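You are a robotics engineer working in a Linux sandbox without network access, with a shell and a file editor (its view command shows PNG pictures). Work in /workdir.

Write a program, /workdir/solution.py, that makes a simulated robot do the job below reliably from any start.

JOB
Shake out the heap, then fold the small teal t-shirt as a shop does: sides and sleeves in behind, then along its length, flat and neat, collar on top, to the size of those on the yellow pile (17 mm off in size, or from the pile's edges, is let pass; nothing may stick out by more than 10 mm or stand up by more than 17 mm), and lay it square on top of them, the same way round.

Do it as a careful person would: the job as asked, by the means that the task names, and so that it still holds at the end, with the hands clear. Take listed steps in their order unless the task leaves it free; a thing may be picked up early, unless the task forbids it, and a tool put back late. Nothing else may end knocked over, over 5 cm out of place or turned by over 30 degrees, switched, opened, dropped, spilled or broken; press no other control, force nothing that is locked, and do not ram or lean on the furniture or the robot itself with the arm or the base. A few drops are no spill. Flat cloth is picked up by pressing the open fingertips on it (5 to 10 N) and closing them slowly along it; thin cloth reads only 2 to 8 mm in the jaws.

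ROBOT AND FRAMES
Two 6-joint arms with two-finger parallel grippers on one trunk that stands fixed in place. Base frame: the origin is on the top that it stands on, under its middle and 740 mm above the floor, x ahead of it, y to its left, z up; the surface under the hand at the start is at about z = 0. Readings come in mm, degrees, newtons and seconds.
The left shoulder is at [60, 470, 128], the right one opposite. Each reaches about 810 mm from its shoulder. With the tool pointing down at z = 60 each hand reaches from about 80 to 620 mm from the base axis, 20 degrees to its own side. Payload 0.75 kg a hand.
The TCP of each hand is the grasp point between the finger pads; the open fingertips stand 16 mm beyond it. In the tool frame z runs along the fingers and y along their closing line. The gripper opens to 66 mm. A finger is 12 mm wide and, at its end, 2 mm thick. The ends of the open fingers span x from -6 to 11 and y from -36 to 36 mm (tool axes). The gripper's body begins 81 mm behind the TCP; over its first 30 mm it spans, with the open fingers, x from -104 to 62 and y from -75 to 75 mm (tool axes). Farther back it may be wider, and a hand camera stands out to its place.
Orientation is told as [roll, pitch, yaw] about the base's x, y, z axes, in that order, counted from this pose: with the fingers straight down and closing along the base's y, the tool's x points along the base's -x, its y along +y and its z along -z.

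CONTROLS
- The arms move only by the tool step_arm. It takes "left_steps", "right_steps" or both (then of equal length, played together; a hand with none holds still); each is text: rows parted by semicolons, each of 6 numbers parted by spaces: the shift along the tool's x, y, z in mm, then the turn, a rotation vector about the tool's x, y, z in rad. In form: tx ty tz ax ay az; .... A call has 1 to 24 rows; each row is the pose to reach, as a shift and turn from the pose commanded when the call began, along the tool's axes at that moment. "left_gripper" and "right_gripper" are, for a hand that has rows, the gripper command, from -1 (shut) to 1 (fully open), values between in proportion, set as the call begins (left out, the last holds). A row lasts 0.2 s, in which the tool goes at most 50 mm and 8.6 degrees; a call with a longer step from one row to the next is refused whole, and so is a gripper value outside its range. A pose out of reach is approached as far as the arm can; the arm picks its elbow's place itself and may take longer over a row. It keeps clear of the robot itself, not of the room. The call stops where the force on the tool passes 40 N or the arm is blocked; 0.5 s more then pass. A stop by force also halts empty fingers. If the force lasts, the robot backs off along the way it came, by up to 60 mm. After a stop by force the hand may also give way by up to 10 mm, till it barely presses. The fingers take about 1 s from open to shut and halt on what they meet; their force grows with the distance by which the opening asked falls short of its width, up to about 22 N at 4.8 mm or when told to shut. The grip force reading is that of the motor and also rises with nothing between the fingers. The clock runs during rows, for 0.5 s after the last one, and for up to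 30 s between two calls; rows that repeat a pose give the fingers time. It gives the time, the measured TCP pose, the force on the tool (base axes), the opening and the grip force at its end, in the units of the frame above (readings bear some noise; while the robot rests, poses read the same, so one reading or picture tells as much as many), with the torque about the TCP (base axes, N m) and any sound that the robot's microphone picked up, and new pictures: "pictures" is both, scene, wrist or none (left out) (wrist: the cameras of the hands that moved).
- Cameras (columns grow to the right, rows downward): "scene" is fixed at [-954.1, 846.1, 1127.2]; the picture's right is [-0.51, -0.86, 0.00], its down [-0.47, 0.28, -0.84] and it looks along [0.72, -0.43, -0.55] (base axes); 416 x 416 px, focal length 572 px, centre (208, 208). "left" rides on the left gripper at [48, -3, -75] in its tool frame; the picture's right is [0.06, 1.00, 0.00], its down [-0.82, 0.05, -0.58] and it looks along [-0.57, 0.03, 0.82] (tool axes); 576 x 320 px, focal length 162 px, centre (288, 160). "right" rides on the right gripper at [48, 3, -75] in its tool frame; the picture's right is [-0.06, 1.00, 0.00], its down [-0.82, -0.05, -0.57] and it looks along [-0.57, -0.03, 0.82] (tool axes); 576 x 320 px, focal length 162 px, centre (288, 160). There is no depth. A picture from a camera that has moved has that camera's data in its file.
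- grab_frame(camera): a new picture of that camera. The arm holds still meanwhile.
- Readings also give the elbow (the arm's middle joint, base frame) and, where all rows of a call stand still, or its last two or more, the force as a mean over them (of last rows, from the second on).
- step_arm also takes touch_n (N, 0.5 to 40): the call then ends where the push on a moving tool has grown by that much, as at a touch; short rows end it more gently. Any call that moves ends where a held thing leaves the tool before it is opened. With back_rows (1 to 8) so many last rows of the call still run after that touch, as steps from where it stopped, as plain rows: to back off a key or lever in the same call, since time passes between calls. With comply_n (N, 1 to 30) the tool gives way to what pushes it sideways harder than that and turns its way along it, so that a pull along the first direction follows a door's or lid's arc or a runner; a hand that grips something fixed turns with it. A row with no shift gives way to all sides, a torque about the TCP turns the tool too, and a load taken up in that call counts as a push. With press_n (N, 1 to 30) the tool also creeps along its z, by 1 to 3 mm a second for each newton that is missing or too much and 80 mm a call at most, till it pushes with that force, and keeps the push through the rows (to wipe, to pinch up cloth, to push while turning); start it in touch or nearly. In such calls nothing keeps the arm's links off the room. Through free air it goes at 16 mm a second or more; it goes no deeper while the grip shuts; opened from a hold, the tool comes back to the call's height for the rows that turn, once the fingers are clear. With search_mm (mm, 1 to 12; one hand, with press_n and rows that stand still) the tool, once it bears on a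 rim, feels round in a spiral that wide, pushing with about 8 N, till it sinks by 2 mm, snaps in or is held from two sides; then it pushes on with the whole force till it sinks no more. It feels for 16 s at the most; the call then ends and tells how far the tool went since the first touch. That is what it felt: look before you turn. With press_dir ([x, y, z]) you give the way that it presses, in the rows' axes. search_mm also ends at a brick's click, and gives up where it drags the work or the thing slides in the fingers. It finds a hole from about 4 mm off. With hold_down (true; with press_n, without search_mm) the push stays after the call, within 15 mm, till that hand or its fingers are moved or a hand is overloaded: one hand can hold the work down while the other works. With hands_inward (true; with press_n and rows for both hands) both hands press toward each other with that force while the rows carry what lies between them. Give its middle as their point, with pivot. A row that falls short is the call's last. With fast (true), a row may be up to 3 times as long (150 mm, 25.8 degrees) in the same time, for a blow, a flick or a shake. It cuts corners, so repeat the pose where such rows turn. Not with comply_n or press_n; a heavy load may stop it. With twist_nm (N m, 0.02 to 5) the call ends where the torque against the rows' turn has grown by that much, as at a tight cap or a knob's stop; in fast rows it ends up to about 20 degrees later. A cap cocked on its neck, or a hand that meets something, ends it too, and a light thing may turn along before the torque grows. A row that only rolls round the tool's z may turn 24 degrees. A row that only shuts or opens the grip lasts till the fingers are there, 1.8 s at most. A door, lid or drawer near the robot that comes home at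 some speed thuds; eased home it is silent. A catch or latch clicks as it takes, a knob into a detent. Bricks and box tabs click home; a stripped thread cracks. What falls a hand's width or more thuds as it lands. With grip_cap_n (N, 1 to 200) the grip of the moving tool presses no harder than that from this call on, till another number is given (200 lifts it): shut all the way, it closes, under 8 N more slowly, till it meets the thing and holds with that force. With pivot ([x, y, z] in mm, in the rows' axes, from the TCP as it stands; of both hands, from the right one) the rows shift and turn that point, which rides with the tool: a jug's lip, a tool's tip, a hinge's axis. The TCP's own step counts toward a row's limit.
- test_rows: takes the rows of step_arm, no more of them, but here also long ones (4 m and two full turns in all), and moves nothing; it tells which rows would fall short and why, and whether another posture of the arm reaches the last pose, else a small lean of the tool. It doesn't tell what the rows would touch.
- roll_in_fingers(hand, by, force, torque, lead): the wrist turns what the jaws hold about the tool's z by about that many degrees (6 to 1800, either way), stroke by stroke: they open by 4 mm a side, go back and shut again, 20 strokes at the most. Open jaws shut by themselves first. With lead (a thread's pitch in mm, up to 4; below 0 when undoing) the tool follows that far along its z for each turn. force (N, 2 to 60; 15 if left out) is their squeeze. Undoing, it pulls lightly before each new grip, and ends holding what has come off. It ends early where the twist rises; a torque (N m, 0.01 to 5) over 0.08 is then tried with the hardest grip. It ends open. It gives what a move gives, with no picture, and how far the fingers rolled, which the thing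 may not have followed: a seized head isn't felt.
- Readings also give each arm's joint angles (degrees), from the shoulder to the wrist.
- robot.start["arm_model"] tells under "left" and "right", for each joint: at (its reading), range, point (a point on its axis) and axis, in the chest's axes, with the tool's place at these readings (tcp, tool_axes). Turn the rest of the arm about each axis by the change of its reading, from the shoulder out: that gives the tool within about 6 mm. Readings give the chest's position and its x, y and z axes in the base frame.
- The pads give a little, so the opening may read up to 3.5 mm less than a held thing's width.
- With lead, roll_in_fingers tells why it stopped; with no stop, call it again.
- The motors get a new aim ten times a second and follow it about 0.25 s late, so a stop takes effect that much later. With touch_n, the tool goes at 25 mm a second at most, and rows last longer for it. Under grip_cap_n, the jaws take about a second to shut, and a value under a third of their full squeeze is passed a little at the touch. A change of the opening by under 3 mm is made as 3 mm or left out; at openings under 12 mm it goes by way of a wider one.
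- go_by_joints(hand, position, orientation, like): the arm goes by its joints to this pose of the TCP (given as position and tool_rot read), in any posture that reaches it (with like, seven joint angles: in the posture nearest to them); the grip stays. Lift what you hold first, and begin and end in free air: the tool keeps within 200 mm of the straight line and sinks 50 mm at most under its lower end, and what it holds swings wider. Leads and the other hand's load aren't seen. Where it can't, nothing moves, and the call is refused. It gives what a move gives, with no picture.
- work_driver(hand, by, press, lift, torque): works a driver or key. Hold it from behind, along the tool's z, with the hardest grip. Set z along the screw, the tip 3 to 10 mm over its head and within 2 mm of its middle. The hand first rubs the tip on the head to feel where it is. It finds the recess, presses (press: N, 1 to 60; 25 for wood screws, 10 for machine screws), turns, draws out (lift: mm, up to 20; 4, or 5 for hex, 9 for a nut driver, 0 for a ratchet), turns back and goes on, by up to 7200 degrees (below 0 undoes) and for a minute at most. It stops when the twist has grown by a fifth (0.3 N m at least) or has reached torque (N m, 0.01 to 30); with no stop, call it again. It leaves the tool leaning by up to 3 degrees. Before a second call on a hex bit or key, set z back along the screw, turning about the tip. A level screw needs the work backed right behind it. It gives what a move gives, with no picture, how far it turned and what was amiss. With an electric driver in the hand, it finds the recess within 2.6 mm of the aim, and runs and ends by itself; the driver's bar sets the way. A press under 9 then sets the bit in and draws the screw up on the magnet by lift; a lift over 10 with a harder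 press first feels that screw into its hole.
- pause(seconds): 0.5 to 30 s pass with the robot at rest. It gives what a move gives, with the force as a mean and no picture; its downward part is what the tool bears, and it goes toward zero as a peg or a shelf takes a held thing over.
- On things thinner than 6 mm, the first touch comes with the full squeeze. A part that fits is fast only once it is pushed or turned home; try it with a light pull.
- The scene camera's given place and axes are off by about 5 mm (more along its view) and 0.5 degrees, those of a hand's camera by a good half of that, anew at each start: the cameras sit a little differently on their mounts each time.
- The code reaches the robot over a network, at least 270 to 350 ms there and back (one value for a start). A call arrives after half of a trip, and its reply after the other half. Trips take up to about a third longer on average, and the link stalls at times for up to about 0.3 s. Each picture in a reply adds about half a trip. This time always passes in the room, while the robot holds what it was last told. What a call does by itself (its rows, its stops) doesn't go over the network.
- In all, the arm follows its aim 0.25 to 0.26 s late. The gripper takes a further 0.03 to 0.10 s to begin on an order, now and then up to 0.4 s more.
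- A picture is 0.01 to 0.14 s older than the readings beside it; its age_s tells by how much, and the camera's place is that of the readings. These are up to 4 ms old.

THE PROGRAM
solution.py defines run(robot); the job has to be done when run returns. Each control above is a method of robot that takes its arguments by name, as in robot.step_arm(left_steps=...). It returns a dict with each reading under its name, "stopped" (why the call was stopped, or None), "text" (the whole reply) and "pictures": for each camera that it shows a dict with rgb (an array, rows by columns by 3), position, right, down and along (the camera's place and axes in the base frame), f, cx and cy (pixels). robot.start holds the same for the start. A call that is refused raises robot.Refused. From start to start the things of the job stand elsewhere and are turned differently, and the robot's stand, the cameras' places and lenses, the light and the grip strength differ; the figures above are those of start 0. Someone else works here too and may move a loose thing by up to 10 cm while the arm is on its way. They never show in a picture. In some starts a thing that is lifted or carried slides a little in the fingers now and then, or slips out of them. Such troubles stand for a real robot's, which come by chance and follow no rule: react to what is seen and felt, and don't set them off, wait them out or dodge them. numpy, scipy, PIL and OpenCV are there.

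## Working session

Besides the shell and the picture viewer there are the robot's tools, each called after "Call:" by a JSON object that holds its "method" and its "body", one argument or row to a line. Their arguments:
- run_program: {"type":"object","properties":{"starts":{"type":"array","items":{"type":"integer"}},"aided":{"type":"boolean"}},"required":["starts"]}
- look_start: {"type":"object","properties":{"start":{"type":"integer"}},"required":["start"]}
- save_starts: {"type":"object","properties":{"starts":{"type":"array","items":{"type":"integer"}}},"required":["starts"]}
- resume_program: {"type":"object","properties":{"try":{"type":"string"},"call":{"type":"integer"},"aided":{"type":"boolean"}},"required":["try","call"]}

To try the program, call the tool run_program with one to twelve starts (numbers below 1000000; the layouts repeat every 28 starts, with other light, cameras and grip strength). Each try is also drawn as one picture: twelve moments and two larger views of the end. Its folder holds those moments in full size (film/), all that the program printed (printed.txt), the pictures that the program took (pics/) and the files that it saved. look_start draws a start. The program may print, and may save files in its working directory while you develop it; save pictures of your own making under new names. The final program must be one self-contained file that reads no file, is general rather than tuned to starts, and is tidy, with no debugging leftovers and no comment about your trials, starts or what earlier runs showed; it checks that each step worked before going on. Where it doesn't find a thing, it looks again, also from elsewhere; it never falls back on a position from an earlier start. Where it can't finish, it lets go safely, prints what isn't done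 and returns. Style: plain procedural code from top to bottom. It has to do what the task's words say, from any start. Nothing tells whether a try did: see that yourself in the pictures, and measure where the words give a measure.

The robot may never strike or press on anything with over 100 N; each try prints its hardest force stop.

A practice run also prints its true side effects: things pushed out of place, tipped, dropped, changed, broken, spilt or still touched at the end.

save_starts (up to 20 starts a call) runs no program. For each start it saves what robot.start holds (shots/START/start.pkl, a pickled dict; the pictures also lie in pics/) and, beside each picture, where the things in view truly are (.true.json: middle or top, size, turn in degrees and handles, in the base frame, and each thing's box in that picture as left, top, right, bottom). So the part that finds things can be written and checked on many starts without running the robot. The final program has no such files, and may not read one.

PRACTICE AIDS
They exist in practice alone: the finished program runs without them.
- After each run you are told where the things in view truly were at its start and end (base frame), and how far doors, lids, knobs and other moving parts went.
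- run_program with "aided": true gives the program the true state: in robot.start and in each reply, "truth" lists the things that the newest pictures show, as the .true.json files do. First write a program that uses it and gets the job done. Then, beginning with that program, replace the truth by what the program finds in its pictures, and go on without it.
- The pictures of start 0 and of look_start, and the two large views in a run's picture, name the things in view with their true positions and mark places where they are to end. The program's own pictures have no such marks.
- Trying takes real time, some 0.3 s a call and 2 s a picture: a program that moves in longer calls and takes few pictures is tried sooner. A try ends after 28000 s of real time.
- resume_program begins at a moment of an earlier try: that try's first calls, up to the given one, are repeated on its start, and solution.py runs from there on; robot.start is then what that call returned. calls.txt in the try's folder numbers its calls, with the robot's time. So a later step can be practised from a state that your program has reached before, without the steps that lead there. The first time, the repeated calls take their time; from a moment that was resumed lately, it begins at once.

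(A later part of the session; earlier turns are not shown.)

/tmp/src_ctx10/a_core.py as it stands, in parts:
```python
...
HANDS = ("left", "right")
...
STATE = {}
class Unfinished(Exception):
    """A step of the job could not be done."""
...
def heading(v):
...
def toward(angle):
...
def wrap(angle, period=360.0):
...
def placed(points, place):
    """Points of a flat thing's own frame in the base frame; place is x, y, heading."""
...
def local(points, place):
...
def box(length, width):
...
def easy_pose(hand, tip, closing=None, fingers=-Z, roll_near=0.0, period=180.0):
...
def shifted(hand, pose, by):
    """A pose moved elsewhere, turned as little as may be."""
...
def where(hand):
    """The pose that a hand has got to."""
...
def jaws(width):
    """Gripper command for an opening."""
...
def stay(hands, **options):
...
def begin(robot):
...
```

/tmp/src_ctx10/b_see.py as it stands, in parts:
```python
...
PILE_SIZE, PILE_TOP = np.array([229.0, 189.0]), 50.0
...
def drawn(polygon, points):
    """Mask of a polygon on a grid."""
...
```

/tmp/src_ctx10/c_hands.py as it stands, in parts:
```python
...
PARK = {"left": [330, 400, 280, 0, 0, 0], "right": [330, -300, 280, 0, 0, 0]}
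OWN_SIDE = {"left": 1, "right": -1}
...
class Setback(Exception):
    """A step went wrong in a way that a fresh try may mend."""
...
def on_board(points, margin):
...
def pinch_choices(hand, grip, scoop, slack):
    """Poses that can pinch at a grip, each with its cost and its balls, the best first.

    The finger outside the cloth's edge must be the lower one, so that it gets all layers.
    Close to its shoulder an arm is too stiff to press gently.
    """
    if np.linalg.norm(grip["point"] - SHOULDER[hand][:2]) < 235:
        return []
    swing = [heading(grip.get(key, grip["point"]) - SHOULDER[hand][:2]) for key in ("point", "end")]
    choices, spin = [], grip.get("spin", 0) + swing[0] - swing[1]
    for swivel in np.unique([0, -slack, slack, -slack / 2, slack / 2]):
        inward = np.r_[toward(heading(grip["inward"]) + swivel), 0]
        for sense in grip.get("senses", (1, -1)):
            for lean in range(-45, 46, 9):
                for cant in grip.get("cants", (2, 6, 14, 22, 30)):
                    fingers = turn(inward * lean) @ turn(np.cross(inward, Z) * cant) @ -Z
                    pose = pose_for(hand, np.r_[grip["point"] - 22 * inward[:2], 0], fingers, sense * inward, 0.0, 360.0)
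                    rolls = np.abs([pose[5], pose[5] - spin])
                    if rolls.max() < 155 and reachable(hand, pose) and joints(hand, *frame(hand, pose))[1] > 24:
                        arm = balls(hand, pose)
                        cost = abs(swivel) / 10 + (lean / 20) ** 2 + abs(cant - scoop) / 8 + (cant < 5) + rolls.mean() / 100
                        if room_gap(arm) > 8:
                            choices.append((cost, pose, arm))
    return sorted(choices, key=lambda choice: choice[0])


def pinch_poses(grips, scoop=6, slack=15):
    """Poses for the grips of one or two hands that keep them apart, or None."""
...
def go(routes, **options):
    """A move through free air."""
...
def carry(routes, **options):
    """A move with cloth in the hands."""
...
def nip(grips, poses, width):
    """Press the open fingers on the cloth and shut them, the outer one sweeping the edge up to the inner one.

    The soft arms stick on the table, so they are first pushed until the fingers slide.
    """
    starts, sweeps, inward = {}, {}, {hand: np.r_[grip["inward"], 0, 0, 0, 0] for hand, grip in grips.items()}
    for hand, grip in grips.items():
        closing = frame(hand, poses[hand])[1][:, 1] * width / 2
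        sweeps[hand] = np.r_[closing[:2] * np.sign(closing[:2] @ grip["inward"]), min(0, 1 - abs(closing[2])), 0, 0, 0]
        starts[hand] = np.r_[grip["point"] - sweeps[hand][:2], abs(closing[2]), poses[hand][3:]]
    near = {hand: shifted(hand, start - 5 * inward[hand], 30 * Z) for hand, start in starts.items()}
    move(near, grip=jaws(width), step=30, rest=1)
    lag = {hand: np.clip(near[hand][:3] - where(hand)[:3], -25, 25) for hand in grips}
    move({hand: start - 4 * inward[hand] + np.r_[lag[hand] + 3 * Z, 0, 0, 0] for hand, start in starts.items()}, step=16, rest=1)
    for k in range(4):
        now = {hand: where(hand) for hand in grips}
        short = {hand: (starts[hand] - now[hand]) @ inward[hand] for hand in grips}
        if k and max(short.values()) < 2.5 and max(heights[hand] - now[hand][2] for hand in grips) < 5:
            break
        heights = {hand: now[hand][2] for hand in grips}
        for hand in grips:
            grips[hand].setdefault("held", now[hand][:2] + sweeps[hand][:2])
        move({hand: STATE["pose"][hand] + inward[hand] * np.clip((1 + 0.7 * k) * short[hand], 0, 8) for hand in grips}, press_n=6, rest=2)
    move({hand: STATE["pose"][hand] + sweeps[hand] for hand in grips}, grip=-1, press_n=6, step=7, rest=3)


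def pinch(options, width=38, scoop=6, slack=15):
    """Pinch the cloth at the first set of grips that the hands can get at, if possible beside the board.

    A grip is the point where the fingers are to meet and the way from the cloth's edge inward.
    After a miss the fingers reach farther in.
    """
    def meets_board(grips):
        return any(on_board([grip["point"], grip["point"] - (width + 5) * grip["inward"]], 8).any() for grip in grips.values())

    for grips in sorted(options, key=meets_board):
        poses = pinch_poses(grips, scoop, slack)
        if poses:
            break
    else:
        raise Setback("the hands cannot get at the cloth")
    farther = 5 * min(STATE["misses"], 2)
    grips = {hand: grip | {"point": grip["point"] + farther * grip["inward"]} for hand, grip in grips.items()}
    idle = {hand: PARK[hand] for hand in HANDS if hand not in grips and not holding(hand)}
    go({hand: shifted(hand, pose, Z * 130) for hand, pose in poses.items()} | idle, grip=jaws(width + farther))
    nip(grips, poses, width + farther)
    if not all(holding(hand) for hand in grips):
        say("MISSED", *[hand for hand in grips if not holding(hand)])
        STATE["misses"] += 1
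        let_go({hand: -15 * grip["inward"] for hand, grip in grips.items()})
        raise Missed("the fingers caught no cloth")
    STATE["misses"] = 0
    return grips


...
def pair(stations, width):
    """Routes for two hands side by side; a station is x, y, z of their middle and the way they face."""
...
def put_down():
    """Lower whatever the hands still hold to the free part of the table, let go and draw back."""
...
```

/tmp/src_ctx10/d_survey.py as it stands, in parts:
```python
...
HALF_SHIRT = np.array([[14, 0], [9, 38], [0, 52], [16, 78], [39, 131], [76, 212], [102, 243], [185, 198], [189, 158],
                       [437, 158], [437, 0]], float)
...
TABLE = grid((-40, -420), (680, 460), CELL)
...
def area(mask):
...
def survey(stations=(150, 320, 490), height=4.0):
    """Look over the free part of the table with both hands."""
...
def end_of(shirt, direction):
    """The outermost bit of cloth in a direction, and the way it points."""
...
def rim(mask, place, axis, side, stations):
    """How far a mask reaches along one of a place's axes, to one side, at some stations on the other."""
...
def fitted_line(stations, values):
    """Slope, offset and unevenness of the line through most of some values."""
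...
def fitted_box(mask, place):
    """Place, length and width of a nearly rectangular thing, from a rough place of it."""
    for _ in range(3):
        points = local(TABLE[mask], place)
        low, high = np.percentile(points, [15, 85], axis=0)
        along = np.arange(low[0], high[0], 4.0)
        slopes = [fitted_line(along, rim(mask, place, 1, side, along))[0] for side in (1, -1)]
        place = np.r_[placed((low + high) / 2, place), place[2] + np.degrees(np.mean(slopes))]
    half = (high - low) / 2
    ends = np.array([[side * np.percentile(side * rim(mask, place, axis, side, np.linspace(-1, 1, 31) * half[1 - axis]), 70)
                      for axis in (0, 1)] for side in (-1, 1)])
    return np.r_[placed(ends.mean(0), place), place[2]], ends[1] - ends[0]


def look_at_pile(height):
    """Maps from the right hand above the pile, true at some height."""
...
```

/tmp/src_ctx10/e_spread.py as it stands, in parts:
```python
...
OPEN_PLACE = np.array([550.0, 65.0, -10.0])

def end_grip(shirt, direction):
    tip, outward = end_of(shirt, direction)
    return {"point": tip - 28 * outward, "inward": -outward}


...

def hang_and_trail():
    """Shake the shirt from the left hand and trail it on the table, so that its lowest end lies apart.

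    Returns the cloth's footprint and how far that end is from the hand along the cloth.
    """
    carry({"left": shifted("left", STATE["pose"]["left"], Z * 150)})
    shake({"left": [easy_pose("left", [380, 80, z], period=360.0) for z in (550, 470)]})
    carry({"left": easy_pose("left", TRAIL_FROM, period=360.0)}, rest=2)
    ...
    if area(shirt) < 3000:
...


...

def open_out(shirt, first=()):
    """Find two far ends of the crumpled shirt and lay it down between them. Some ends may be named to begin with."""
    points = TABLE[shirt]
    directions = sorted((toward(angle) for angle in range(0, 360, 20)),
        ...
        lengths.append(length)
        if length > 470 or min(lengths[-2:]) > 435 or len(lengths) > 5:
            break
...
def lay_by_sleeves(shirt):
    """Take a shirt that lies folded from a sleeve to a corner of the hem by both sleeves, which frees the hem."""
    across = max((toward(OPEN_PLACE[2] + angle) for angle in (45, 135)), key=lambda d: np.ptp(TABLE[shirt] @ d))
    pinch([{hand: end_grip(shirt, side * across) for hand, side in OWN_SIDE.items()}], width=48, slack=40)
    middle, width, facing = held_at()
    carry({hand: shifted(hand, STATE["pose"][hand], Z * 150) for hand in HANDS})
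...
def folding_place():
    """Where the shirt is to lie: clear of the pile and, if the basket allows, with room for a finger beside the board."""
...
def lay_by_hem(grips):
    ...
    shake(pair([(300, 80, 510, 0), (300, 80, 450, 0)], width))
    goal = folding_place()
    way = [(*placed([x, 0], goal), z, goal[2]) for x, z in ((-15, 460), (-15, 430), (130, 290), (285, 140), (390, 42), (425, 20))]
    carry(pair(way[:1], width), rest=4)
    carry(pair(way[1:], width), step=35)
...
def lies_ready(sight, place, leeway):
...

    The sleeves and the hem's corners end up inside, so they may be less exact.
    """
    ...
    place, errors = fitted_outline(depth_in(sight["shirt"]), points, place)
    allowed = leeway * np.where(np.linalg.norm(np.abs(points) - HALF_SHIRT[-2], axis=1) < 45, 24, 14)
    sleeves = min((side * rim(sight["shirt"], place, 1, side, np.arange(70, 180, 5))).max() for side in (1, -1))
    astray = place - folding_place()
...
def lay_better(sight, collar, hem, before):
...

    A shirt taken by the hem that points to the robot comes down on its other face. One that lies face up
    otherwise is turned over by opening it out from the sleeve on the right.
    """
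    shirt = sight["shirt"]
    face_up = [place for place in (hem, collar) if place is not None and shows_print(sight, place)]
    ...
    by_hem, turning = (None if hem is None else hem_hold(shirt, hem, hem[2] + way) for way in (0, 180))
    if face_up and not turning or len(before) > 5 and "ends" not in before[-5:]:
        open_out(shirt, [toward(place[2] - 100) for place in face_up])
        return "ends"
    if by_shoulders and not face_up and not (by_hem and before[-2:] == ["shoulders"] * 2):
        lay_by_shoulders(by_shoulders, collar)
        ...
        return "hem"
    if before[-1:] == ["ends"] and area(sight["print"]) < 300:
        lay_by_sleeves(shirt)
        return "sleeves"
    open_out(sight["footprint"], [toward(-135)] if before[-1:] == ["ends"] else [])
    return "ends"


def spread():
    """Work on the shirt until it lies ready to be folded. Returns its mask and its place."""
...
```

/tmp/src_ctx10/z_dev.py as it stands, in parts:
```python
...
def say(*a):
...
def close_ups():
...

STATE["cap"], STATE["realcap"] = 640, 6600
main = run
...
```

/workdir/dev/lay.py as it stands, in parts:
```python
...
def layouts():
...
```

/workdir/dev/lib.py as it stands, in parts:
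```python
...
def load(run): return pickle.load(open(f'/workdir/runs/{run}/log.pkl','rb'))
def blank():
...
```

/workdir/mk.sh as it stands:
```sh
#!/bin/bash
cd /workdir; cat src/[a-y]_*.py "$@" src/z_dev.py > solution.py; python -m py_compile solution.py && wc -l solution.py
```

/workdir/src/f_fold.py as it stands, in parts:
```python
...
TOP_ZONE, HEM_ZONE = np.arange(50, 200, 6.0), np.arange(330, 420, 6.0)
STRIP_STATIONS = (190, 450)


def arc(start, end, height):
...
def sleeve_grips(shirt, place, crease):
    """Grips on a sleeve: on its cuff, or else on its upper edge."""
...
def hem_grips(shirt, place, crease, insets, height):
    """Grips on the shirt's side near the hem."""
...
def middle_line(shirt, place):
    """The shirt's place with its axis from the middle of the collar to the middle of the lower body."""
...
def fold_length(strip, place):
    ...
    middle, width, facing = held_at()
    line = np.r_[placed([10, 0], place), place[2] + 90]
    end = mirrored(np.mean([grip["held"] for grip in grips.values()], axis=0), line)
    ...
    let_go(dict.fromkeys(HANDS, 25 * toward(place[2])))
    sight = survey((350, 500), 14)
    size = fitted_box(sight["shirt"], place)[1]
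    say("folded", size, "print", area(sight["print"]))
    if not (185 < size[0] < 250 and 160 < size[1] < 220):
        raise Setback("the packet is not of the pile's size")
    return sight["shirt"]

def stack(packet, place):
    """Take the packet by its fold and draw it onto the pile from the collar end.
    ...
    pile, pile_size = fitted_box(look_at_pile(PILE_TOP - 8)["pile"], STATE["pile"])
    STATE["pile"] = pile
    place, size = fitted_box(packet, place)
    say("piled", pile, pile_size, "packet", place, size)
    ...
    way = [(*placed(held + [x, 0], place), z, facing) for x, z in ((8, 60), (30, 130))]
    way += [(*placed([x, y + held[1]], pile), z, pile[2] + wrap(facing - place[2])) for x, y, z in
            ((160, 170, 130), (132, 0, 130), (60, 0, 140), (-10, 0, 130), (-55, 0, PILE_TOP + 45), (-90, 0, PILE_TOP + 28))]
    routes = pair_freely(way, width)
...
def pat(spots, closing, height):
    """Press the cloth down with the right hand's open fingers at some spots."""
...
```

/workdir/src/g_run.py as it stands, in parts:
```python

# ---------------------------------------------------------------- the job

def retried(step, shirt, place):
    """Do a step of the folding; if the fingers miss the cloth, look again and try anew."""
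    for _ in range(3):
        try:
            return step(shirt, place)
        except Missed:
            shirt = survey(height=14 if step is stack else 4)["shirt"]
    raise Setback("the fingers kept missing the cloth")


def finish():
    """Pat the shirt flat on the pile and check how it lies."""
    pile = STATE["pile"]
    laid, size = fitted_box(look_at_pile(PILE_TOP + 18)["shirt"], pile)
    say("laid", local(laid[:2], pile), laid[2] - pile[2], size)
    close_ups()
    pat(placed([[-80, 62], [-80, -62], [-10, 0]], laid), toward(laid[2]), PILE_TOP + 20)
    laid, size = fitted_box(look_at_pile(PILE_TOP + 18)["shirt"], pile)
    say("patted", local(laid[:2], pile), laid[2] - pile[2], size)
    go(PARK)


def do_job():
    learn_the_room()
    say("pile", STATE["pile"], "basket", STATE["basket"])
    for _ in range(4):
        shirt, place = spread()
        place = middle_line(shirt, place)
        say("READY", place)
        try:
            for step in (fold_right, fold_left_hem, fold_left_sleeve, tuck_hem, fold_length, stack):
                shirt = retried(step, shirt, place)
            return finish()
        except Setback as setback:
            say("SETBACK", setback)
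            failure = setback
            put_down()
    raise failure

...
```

```bash
cd /workdir; python - <<'E'
p='src/c_hands.py'; s=open(p).read()
s=s.replace('''    The finger outside the cloth's edge must be the lower one, so that it gets all layers.
    Close to its shoulder an arm is too stiff to press gently.
''','''    The finger outside the cloth's edge must be the lower one, so that it gets all layers, and it must keep off
    the bare board, which it would drag along. Close to its shoulder an arm is too stiff to press gently.
''')
s=s.replace('''        inward = np.r_[toward(heading(grip["inward"]) + swivel), 0]
''','''        inward = np.r_[toward(heading(grip["inward"]) + swivel), 0]
        if on_board(grip["point"] - np.outer([10, 46], inward[:2]), 7).any() and not grip.get("inside"):
            continue
''')
a=s.index('    """Pinch the cloth at the first set'); b=s.index("        poses = pinch_poses(grips, scoop, slack)")
s=s[:a]+'''    """Pinch the cloth at the first set of grips that the hands can get at.

    A grip is the point where the fingers are to meet and the way from the cloth's edge inward.
    After a miss the fingers reach farther in.
    """
    for grips in options:
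'''+s[b:]
open(p,'w').write(s)
E
cd dev; cat > z5.py <<'E'
from lib import *
blank(); LAY=np.load('layouts.npy'); SH=np.vstack([HALF_SHIRT,HALF_SHIRT[::-1]*[1,-1]])
for k,l in enumerate(LAY):
    STATE['pile'],STATE['basket']=l[:3],l[3:]; fp=folding_place(); out=[]
    for off in ([0,0,0],[0,-15,0],[10,-30,0],[20,-20,-3]):
        place=fp+off; m=drawn(placed(SH,place),TABLE)>0
        S=sleeve_grips(m,place,-96); H=hem_grips(m,place,-82,(24,39),22)
        out.append(''.join(('o' if pinch_poses({'left':s,'right':H[0]},6,10) else 'b' if pinch_poses({'left':s|{'inside':1},'right':H[0]},6,10) else '-') for s in S))
    print(k,l[:3],l[3:],fp,out,flush=True)
E
time python z5.py
```

```text
0 [ 182. -217.   -1.] [416. 529.   2.] [145.  155.  -20.5] ['--oooo', '--oooo', '--booo', '--oooo']
1 [  96. -220.    6.] [345. 474.  -3.] [145.  158.  -20.6] ['--oooo', '--oooo', '--booo', '--oooo']
2 [  94. -222.  -19.] [337. 509.   6.] [145. 140. -20.] ['--oooo', '--oooo', '--booo', '--oooo']
3 [ 196. -219.   -5.] [337. 538.  -3.] [145.  155.  -20.5] ['--oooo', '--oooo', '--booo', '--oooo']
4 [ 178. -231.   -7.] [327. 503.   7.] [145.  143.  -20.1] ['--oooo', '--oooo', '--booo', '--oooo']
5 [ 167. -219.  -10.] [344. 456.   0.] [145.  158.  -20.6] ['--oooo', '--oooo', '--booo', '--oooo']
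6 [ 172. -220.  -20.] [405. 506.  15.] [145.  173.  -21.1] ['--oooo', '--oooo', '--booo', '--oooo']
7 [ 147. -228.    5.] [349. 539.  -1.] [145.  146.  -20.2] ['--oooo', '--oooo', '--booo', '--oooo']
8 [ 150. -247.  -20.] [325. 495.  -1.] [145. 140. -20.] ['--oooo', '--oooo', '--booo', '--oooo']
9 [ 126. -246.  -10.] [550. 520.   0.] [145. 140. -20.] ['--oooo', '--oooo', '--oooo', '--oooo']
10 [ 128. -241.   -6.] [363. 459.  14.] [145. 140. -20.] ['--oooo', '--oooo', '--oooo', '--oooo']
11 [ 150. -230.  -14.] [340. 458. -22.] [145.  143.  -20.1] ['--oooo', '--oooo', '--booo', '--oooo']
12 [ 187. -225.  -17.] [328. 516. -10.] [145.  167.  -20.9] ['--oooo', '--oooo', '--booo', '--oooo']
13 [ 181. -199.   -5.] [380. 491.   1.] [145.  176.  -21.2] ['--oooo', '--oooo', '--booo', '--oooo']
14 [ 159. -189.   -2.] [360. 511.  -7.] [145.  182.  -21.4] ['--oooo', '--oooo', '--booo', '--oooo']
15 [  78. -212.   -4.] [322. 439.   2.] [145.  155.  -20.5] ['--oooo', '--oooo', '--booo', '--oooo']
16 [ 112. -233.    3.] [331. 469.  10.] [145. 140. -20.] ['--oooo', '--oooo', '--booo', '--oooo']
17 [ 135. -251.   -9.] [362. 511.  -9.] [145. 140. -20.] ['--oooo', '--oooo', '--oooo', '--oooo']
18 [ 172. -228.  -16.] [416. 521. -14.] [145.  158.  -20.6] ['--oooo', '--oooo', '--booo', '--oooo']
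19 [ 199. -242.  -12.] [403. 508. -17.] [145.  143.  -20.1] ['--oooo', '--oooo', '--booo', '--oooo']
20 [ 192. -173.    0.] [362. 499.   9.] [145. 200. -22.] ['--oooo', '--oooo', '--booo', '--oooo']
21 [ 136. -236.   -9.] [325. 437. -11.] [145. 140. -20.] ['--oooo', '--oooo', '--booo', '--oooo']
22 [ 156. -219.  -15.] [398. 514.  -5.] [145.  161.  -20.7] ['--oooo', '--oooo', '--booo', '--oooo']
23 [ 151. -226.  -22.] [385. 542.  -6.] [145.  161.  -20.7] ['--oooo', '--oooo', '--booo', '--oooo']
24 [  83. -219.   16.] [321. 522.   3.] [145.  179.  -21.3] ['oboooo', '--oooo', '--booo', '--oooo']
25 [ 175. -222.    3.] [390. 495.  18.] [145.  149.  -20.3] ['--oooo', '--oooo', '--booo', '--oooo']
Still running in the background as job /tmp/bash_jobs.1000/9341d8be76bc (pid 13718).
```

```bash
cd /workdir; kill -- -$(cat /tmp/bash_jobs.1000/9341d8be76bc/pid) 2>/dev/null; python - <<'E'
def sub(p, *pairs):
    s=open(p).read()
    for a,b in pairs:
        assert s.count(a)==1,(p,a,s.count(a))
        s=s.replace(a,b)
    open(p,'w').write(s)

sub('src/c_hands.py',
 ('inward[:2]), 7).any()','inward[:2]), 12).any()'),
 ('np.r_[grip["point"] - 22 * inward[:2], 0], fingers','np.r_[grip["point"] - 22 * inward[:2], grip.get("floor", 0)], fingers'),
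 ('np.r_[grip["point"] - sweeps[hand][:2], abs(closing[2]), poses[hand][3:]]','np.r_[grip["point"] - sweeps[hand][:2], poses[hand][2] + abs(closing[2]), poses[hand][3:]]'),
)
sub('src/d_survey.py',
 ('''        along = np.arange(low[0], high[0], 4.0)
        slopes = [fitted_line(along, rim(mask, place, 1, side, along))[0] for side in (1, -1)]
        place = np.r_[placed((low + high) / 2, place), place[2] + np.degrees(np.mean(slopes))]
''','''        along, across = (np.arange(low[axis], high[axis], 4.0) for axis in (0, 1))
        slopes = [fitted_line(along, rim(mask, place, 1, side, along))[0] for side in (1, -1)]
        slopes.append(-fitted_line(across, rim(mask, place, 0, -1, across))[0])
        slope = np.average(slopes, weights=(high - low)[[0, 0, 1]] ** [2, 2, 2.1])
        place = np.r_[placed((low + high) / 2, place), place[2] + np.degrees(slope)]
'''.replace(' ** [2, 2, 2.1]',' ** 2 * [1, 1, 2]')),
)
s=open('src/e_spread.py').read()
a=s.index('def end_grip('); b=s.index('def hang_and_trail')
s=s[:a]+'''def tip_grips(shirt, direction):
    """Grips on the cloth's end in a direction: at its edge, or else with both fingers on the cloth."""
    tip, outward = end_of(shirt, direction)
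    grips = [{"point": tip - 28 * outward, "inward": -outward}]
    if on_board(tip, 45):
        grips.append({"point": tip - 66 * outward, "inward": -outward, "inside": True, "cants": [1]})
    return grips


def pinch_end(hand, shirt, directions):
    """Pinch the first of the cloth's ends that the hand can get at."""
    pinch([{hand: grip} for direction in directions for grip in tip_grips(shirt, direction)], width=48, slack=40)


'''+s[b:]
open('src/e_spread.py','w').write(s)
sub('src/e_spread.py',
 ('''def open_out(shirt, first=()):
    """Find two far ends of the crumpled shirt and lay it down between them. Some ends may be named to begin with."""
''','''def open_out(shirt, first=(), enough=470):
    """Find two ends of the crumpled shirt that are far enough apart, and lay it down between them.

    The directions of some ends may be named to begin with.
    """
'''),
 ('if length > 470 or','if length > enough or'),
 ('''    pinch([{hand: end_grip(shirt, side * across) for hand, side in OWN_SIDE.items()}], width=48, slack=40)
''','''    pinch([{"left": left, "right": right} for left in tip_grips(shirt, across) for right in tip_grips(shirt, -across)],
          width=48, slack=40)
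'''),
 ('''((-15, 460), (-15, 430), (130, 290), (285, 140), (390, 42), (425, 20))]
    carry(pair(way[:1]''','''((-20, 460), (-20, 430), (125, 290), (280, 140), (385, 42), (420, 20))]
    carry(pair(way[:1]'''),
 ('''    goal = folding_place()
    way = [(*placed([x, 0], goal)''','''    goal = folding_place() + [0, 7, -0.8]
    way = [(*placed([x, 0], goal)'''),
 ('''    The sleeves and the hem's corners end up inside, so they may be less exact.''',
  '''    The sleeves and the hem's corners end up inside and the collar's points curl, so these may be less exact.'''),
 ('''    allowed = leeway * np.where(np.linalg.norm(np.abs(points) - HALF_SHIRT[-2], axis=1) < 45, 24, 14)
''','''    from_hem, from_collar = (np.linalg.norm(np.abs(points) - corner, axis=1) for corner in HALF_SHIRT[[-2, 2]])
    allowed = leeway * np.where(from_hem < 45, 24, np.where(from_collar < 15, 20, 14))
'''),
 ('''    A shirt taken by the hem that points to the robot comes down on its other face. One that lies face up
    otherwise is turned over by opening it out from the sleeve on the right.
''','''    A shirt taken by the hem that points to the robot comes down on its other face. One that lies face up
    otherwise is turned over by opening it out from a sleeve, at best the one on the right. After opening out,
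    the end nearest to the robot is mostly a free sleeve.
'''),
 ('''    if face_up and not turning or len(before) > 5 and "ends" not in before[-5:]:
        open_out(shirt, [toward(place[2] - 100) for place in face_up])
        return "ends"
''','''    if face_up and not turning:
        open_out(shirt, [toward(face_up[0][2] + way) for way in (-100, 100)], 400)
        return "ends"
    if len(before) > 5 and "ends" not in before[-5:]:
        open_out(shirt)
        return "ends"
'''),
 ('''    if before[-1:] == ["ends"] and area(sight["print"]) < 300:
        lay_by_sleeves(shirt)
        return "sleeves"
    open_out(sight["footprint"], [toward(-135)] if before[-1:] == ["ends"] else [])
    return "ends"
''','''    opened, wide = before[-1:] == ["ends"], area(shirt) > 72000
    if opened and wide and area(sight["print"]) < 300:
        lay_by_sleeves(shirt)
        return "sleeves"
    open_out(sight["footprint"], [-toward(OPEN_PLACE[2])] * opened, 430 if opened and wide else 470)
    return "ends"
'''),
)
sub('src/f_fold.py',
 ('line = np.r_[placed([10, 0], place), place[2] + 90]','line = np.r_[placed([18, 0], place), place[2] + 90]'),
 ('''    sight = survey((350, 500), 14)
    size = fitted_box(sight["shirt"], place)[1]
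''','''    sight = survey((330, 450), PACKET_HEIGHT)
    size = fitted_box(sight["footprint"], place)[1]
'''),
 ('''    if not (185 < size[0] < 250 and 160 < size[1] < 220):
        raise Setback("the packet is not of the pile's size")
    return sight["shirt"]''','''    if not (200 < size[0] < 242 and 168 < size[1] < 210):
        raise Setback("the packet is not of the pile's size")
    return sight["footprint"]'''),
 ('STRIP_STATIONS = (190, 450)\n','STRIP_STATIONS = (190, 450)\nPACKET_HEIGHT = 19.0\n'),
 ('''    way += [(*placed([x, y + held[1]], pile), z, pile[2] + wrap(facing - place[2])) for x, y, z in''',
  '''    way += [(*placed([x, y + held[1] + 3], pile), z, pile[2] + wrap(facing - place[2]) + 1.5) for x, y, z in'''),
 ('(-55, 0, PILE_TOP + 45), (-90, 0, PILE_TOP + 28)','(-55, 0, PILE_TOP + 45), (-88, 0, PILE_TOP + 28)'),
)
open('src/g_run.py','w').write('''

# ---------------------------------------------------------------- the job

def retried(step, shirt, place):
    """Do a step of the folding; if the fingers miss the cloth, look again and try anew."""
    for _ in range(3):
        try:
            return step(shirt, place)
        except Missed:
            shirt = survey(height=PACKET_HEIGHT)["footprint"] if step is stack else survey()["shirt"]
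    raise Setback("the fingers kept missing the cloth")


def laid_shirt():
    """The mask of the shirt on the pile."""
    return look_at_pile(PILE_TOP + PACKET_HEIGHT)["footprint"]


def fault(shirt):
    """What is wrong with the shirt as it lies on the pile, or None."""
    pile, pile_size = STATE["pile"], STATE["pile size"]
    laid, size = fitted_box(shirt, pile)
    corners = local(placed(box(*size), laid), pile)
    say("laid", local(laid[:2], pile), laid[2] - pile[2], size, "pile", pile_size, "corners", corners - box(*pile_size))
    if np.abs(size - pile_size - [3, 8]).max() > 19:
        return "the folded shirt is not of the pile's size"
    if np.abs(corners - box(*pile_size + [3, 8])).max() > 20:
        return "the folded shirt does not lie square on the pile"
    return None


def take_off_pile(shirt):
    """Lift the shirt off the pile by its middle and put it back on the table."""
    middle = TABLE[shirt].mean(0)
    pinch([{"right": {"point": middle, "inward": toward(angle), "inside": True, "cants": [1], "floor": PILE_TOP + 15}}
           for angle in (0, 90)], width=56, slack=40)
    carry({"right": shifted("right", STATE["pose"]["right"], 330 * Z)})
    put_down()


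def fold_and_stack():
    """One attempt at the whole job, from wherever the shirt lies on the table."""
    shirt, place = spread()
    place = middle_line(shirt, place)
    say("READY", place)
    for step in (fold_right, fold_left_hem, fold_left_sleeve, tuck_hem, fold_length, stack):
        shirt = retried(step, shirt, place)
    laid = fitted_box(laid_shirt(), STATE["pile"])[0]
    close_ups()
    pat(placed([[88, 52], [88, -52], [10, -55], [10, 55], [-80, 62], [-80, -62]], laid), toward(laid[2]), PILE_TOP + 20)
    close_ups()


def do_job():
    learn_the_room()
    say("pile", STATE["pile"], "basket", STATE["basket"])
    for attempts_left in range(ATTEMPTS - 1, -1, -1):
        try:
            fold_and_stack()
            trouble = fault(laid_shirt())
            if trouble is None:
                return go(PARK)
        except Setback as setback:
            trouble = setback
            put_down()
        say("SETBACK", trouble)
        for _ in range(3 if attempts_left else 0):
            shirt = laid_shirt()
            if area(shirt & on_board(TABLE, -40)) < 4000:
                break
            try:
                take_off_pile(shirt & on_board(TABLE, -40))
            except Setback:
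                put_down()
    raise Unfinished(trouble)


def run(robot):
    begin(robot)
    try:
        do_job()
    except (Unfinished, Setback, robot.Refused) as reason:
        say("UNFINISHED", reason, traceback.format_exc())
        print("The shirt is not folded and stacked as asked:", reason)
        try:
            put_down()
        except (Unfinished, robot.Refused):
            stay(HANDS, grip=jaws(30))
'''.replace('def retried','ATTEMPTS = 5\n\n\ndef retried',1))
sub('src/f_fold.py',('    STATE["pile"] = pile\n','    STATE["pile"], STATE["pile size"] = pile, pile_size\n'))
E
cat > dev/dryF.py <<'E'
import os
LAY=np.load('/workdir/dev/layouts.npy')[int(os.environ.get("LAY","0"))]
PILE=LAY[:3].copy()
OFF=np.array(eval(os.environ.get("OFF","[0,0,0]")),float)
def learn_the_room():
    STATE["cap"] = 9999
    STATE["pile"] = PILE.copy(); STATE["basket"]=LAY[3:].copy()
    go({"left": easy_pose("left", [330, 230, 320], Y), "right": PARK["right"]})
CNT={}
def from_above(views,height=0):
    import inspect
    names=[f.function for f in inspect.stack()]
    AX=folding_place()+OFF; SH=np.vstack([HALF_SHIRT,HALF_SHIRT[::-1]*[1,-1]])
    if "laid_shirt" in names:
        CNT["l"]=k=CNT.get("l",0)+1
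        P=placed(box(215,186)+([30,0] if os.environ.get("REDO") and k<4 else 0),PILE)
        if os.environ.get("REDO") and k==4: P=box(100,100)+[330,100]
    elif "look_at_pile" in names: P=placed(box(212,180),PILE)
    elif "fold_length" in names: P=placed(box(220,180)+[345,0],AX)
    elif "tuck_hem" in names: P=placed(np.clip(SH,[0,-90],[999,90]),AX)
    elif "fold_left_hem" in names: P=placed(np.array([[0,-90],[437,-90],[437,80],[229,140],[235,180],[152,233],[106,202],[59,131],[10,52]],float),AX)
    elif "fold_left_sleeve" in names: P=placed(np.clip(SH,[0,-90],[999,105 if os.environ.get("TUCK") else 88]),AX)
    elif "fold_right" in names: P=placed(np.clip(SH,[0,-90],[999,999]),AX)
    elif "hang_and_trail" in names: P=placed(box(330,80),np.array([320,100,-46]))
    else:
        CNT["s"]=k=CNT.get("s",0)+1
        if not os.environ.get("FULL"): k+=4
        O=OPEN_PLACE
        P=[0,box(190,130)+[170,160],
           placed([[20,220],[15,-215],[-100,-165],[-220,-175],[-290,-195],[-280,-20],[-160,170]],O),
           placed([[20,225],[20,-225],[-30,-225],[-40,-158],[-320,-158],[-320,158],[-40,158],[-30,225]],O),
           placed(np.maximum(SH,[60,-999]),AX), placed(SH,AX+[30,-22,12]), placed(SH,AX)][min(k,6)]
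    m=drawn(P, TABLE)>0
    return {"shirt":m,"footprint":m,"pile":m,"print":m&False}
E
./mk.sh dev/dryF.py; time REDO=1 FULL=1 bash dev/drysome.sh 20 15 ; grep -v "^\[" /tmp/dry/o_20.txt | cut -c1-200 | head -60
```

```text
1586 solution.py
20 READY [144.4, 200.4, -22.0] pinch>nip  335 43 -7;stack>let_go  22 3 78 ;stack>let_go  22 3 78 ; {'left mast': (array([ 83., -91., 100.]), 18)};{'left mast': (array([ 83., -91., 100.]), 18)}; SETBACK the folded shirt does not lie square on the pile
15 READY [143.8, 154.6, -20.4] retried>stack  16 5 46 ;stack>settle  15 5 43 ;stack>peek  15 5 43 ;stack>let_go  15 5 43 ;stack>let_go  11 1 54 ;retried>stack  17 6 46 ;stack>settle  15 6 43 ;stack>peek  15 6 43 ;stack>let_go  15 6 {'left mast': (array([ -17., -125.,   98.]), 16), 'arms': (array([ -21., -268.,  101;{'left mast': (array([ -11., -123.,  129.]), 19), 'arms': (array([ -20., -274.,  132;{'left mast': (array([ -17., -125.,   98.]), 16), 'arms': (array([ -21., -268.,  101; SETBACK the folded shirt does not lie square on the pile
pile [192.0, -173.0, 0.0] basket [362.0, 499.0, 9.0]
shoulders [161.5, 84.1, 87.7] 16.5
shoulders [202.9, 83.9, 94.9] 30.799999237060547
shoulders [56.7, 113.6, 65.5] 31.700000762939453
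length 479.9
shoulders [251.2, 57.2, -21.4] 5.300000190734863
shoulders [245.7, 39.1, -17.5] 3.4000000953674316
shoulders [301.5, 144.5, -38.3] 3.4000000953674316
hem [380.0, -96.0, 256.0] 0.8999999761581421 11.5 14.2
shoulders [597.7, 151.5, -181.3] 10.5
shoulders [233.3, 19.0, 13.9] 14.399999618530273
shoulders [555.8, -94.7, 157.3] 9.5
hem [236.0, 120.0, 168.0] 1.0 0.8 1.9
shoulders [144.8, 71.7, -15.9] 7.0
shoulders [135.2, 24.3, -4.4] 6.400000095367432
shoulders [259.3, 332.6, -39.4] 6.300000190734863
hem [542.0, 30.0, 336.0] 1.0 0.9 2.0
shoulders [173.9, 178.1, -10.0] 0.5
shoulders [174.0, 178.1, -9.9] 0.5
shoulders [173.8, 177.9, -9.9] 0.6000000238418579
hem [602.0, 96.0, 348.0] 1.0 0.8 2.3
ready? [175.0, 177.0, -9.8] astray [30.0, -23.0, 12.2] err -11.7 at [12.3, 12.7] sleeves 241.3 print 0.0
shoulders [144.3, 200.2, -22.2] 0.5
shoulders [144.3, 199.9, -22.0] 0.6000000238418579
shoulders [144.1, 199.7, -22.0] 0.6000000238418579
hem [542.0, 30.0, 336.0] 1.0 0.9 2.0
ready? [145.2, 199.5, -21.9] astray [0.2, -0.5, 0.1] err -13.7 at [23.7, -95.7] sleeves 243.8 print 0.0
READY [144.4, 200.4, -22.0]
right [-91, -90, -90, -90, -89, -91, -91, -91, -91, -90, -91]
left hem 80.0 [117, 175, 215, 226, 201, 137, 125, 114, 104, 93, 81]
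left sleeve 82.5 astray [40.4, -9.4]
left [89, 89, 87, 88, 88, 88, 88, 88, 89, 89, 89]
right [-91, -90, -90, -90, -89, -91, -91, -91, -91, -90, -91]
strip [350.5, 115.7, -22.1] [432.1, 180.3]
top held [-180.7, 0.6] 140.1 0.0 end [220.7, 0.6]
folded [222.0, 182.6] print 0.0
piled [192.0, -172.0, 0.0] [213.0, 181.0] packet [465.0, 71.0, -21.8] [222.0, 182.6]
held [-86.8, 0.2] 134.3 0.5
   !! {'left mast': (array([ 83., -91., 100.]), 18)}
laid [30.0, -1.0] 0.0 [217.0, 187.0] pile [213.0, 181.0] corners [[32.0, 2.0], [32.0, -4.0], [28.0, -4.0], [28.0, 2.0]]
SETBACK the folded shirt does not lie square on the pile
shoulders [144.3, 200.2, -22.2] 0.5
shoulders [144.3, 199.9, -22.0] 0.6000000238418579
shoulders [144.1, 199.7, -22.0] 0.6000000238418579
hem [542.0, 30.0, 336.0] 1.0 0.9 2.0
shoulders [144.3, 200.2, -22.2] 0.5
shoulders [144.3, 199.9, -22.0] 0.6000000238418579
shoulders [144.1, 199.7, -22.0] 0.6000000238418579
hem [542.0, 30.0, 336.0] 1.0 0.9 2.0
ready? [145.2, 199.5, -21.9] astray [0.2, -0.5, 0.1] err -13.7 at [23.7, -95.7] sleeves 243.8 print 0.0
READY [144.4, 200.4, -22.0]
right [-91, -90, -90, -90, -89, -91, -91, -91, -91, -90, -91]
left hem 80.0 [117, 175, 215, 226, 201, 137, 125, 114, 104, 93, 81]
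left sleeve 82.5 astray [40.4, -9.4]
left [89, 89, 87, 88, 88, 88, 88, 88, 89, 89, 89]
right [-91, -90, -90, -90, -89, -91, -91, -91, -91, -90, -91]
strip [350.5, 115.7, -22.1] [432.1, 180.3]
top held [-180.7, 0.6] 140.1 0.0 end [220.8, 0.6]
folded [222.0, 182.6] print 0.0
piled [192.0, -172.0, 0.0] [213.0, 181.0] packet [465.0, 71.0, -21.8] [222.0, 182.6]
real	0m47.659s
user	1m25.624s
sys	0m0.441s
```

```bash
cd /workdir; sed -i 's/np.abs(size - pile_size - \[3, 8\])/np.abs(size - pile_size - [8, 10])/; s/box(\*pile_size + \[3, 8\])/box(*pile_size + [8, 10])/' src/g_run.py; sed -i 's/= 640, 6600/= 600, 5400/' src/z_dev.py; ./mk.sh
```

```text
1552 solution.py
```

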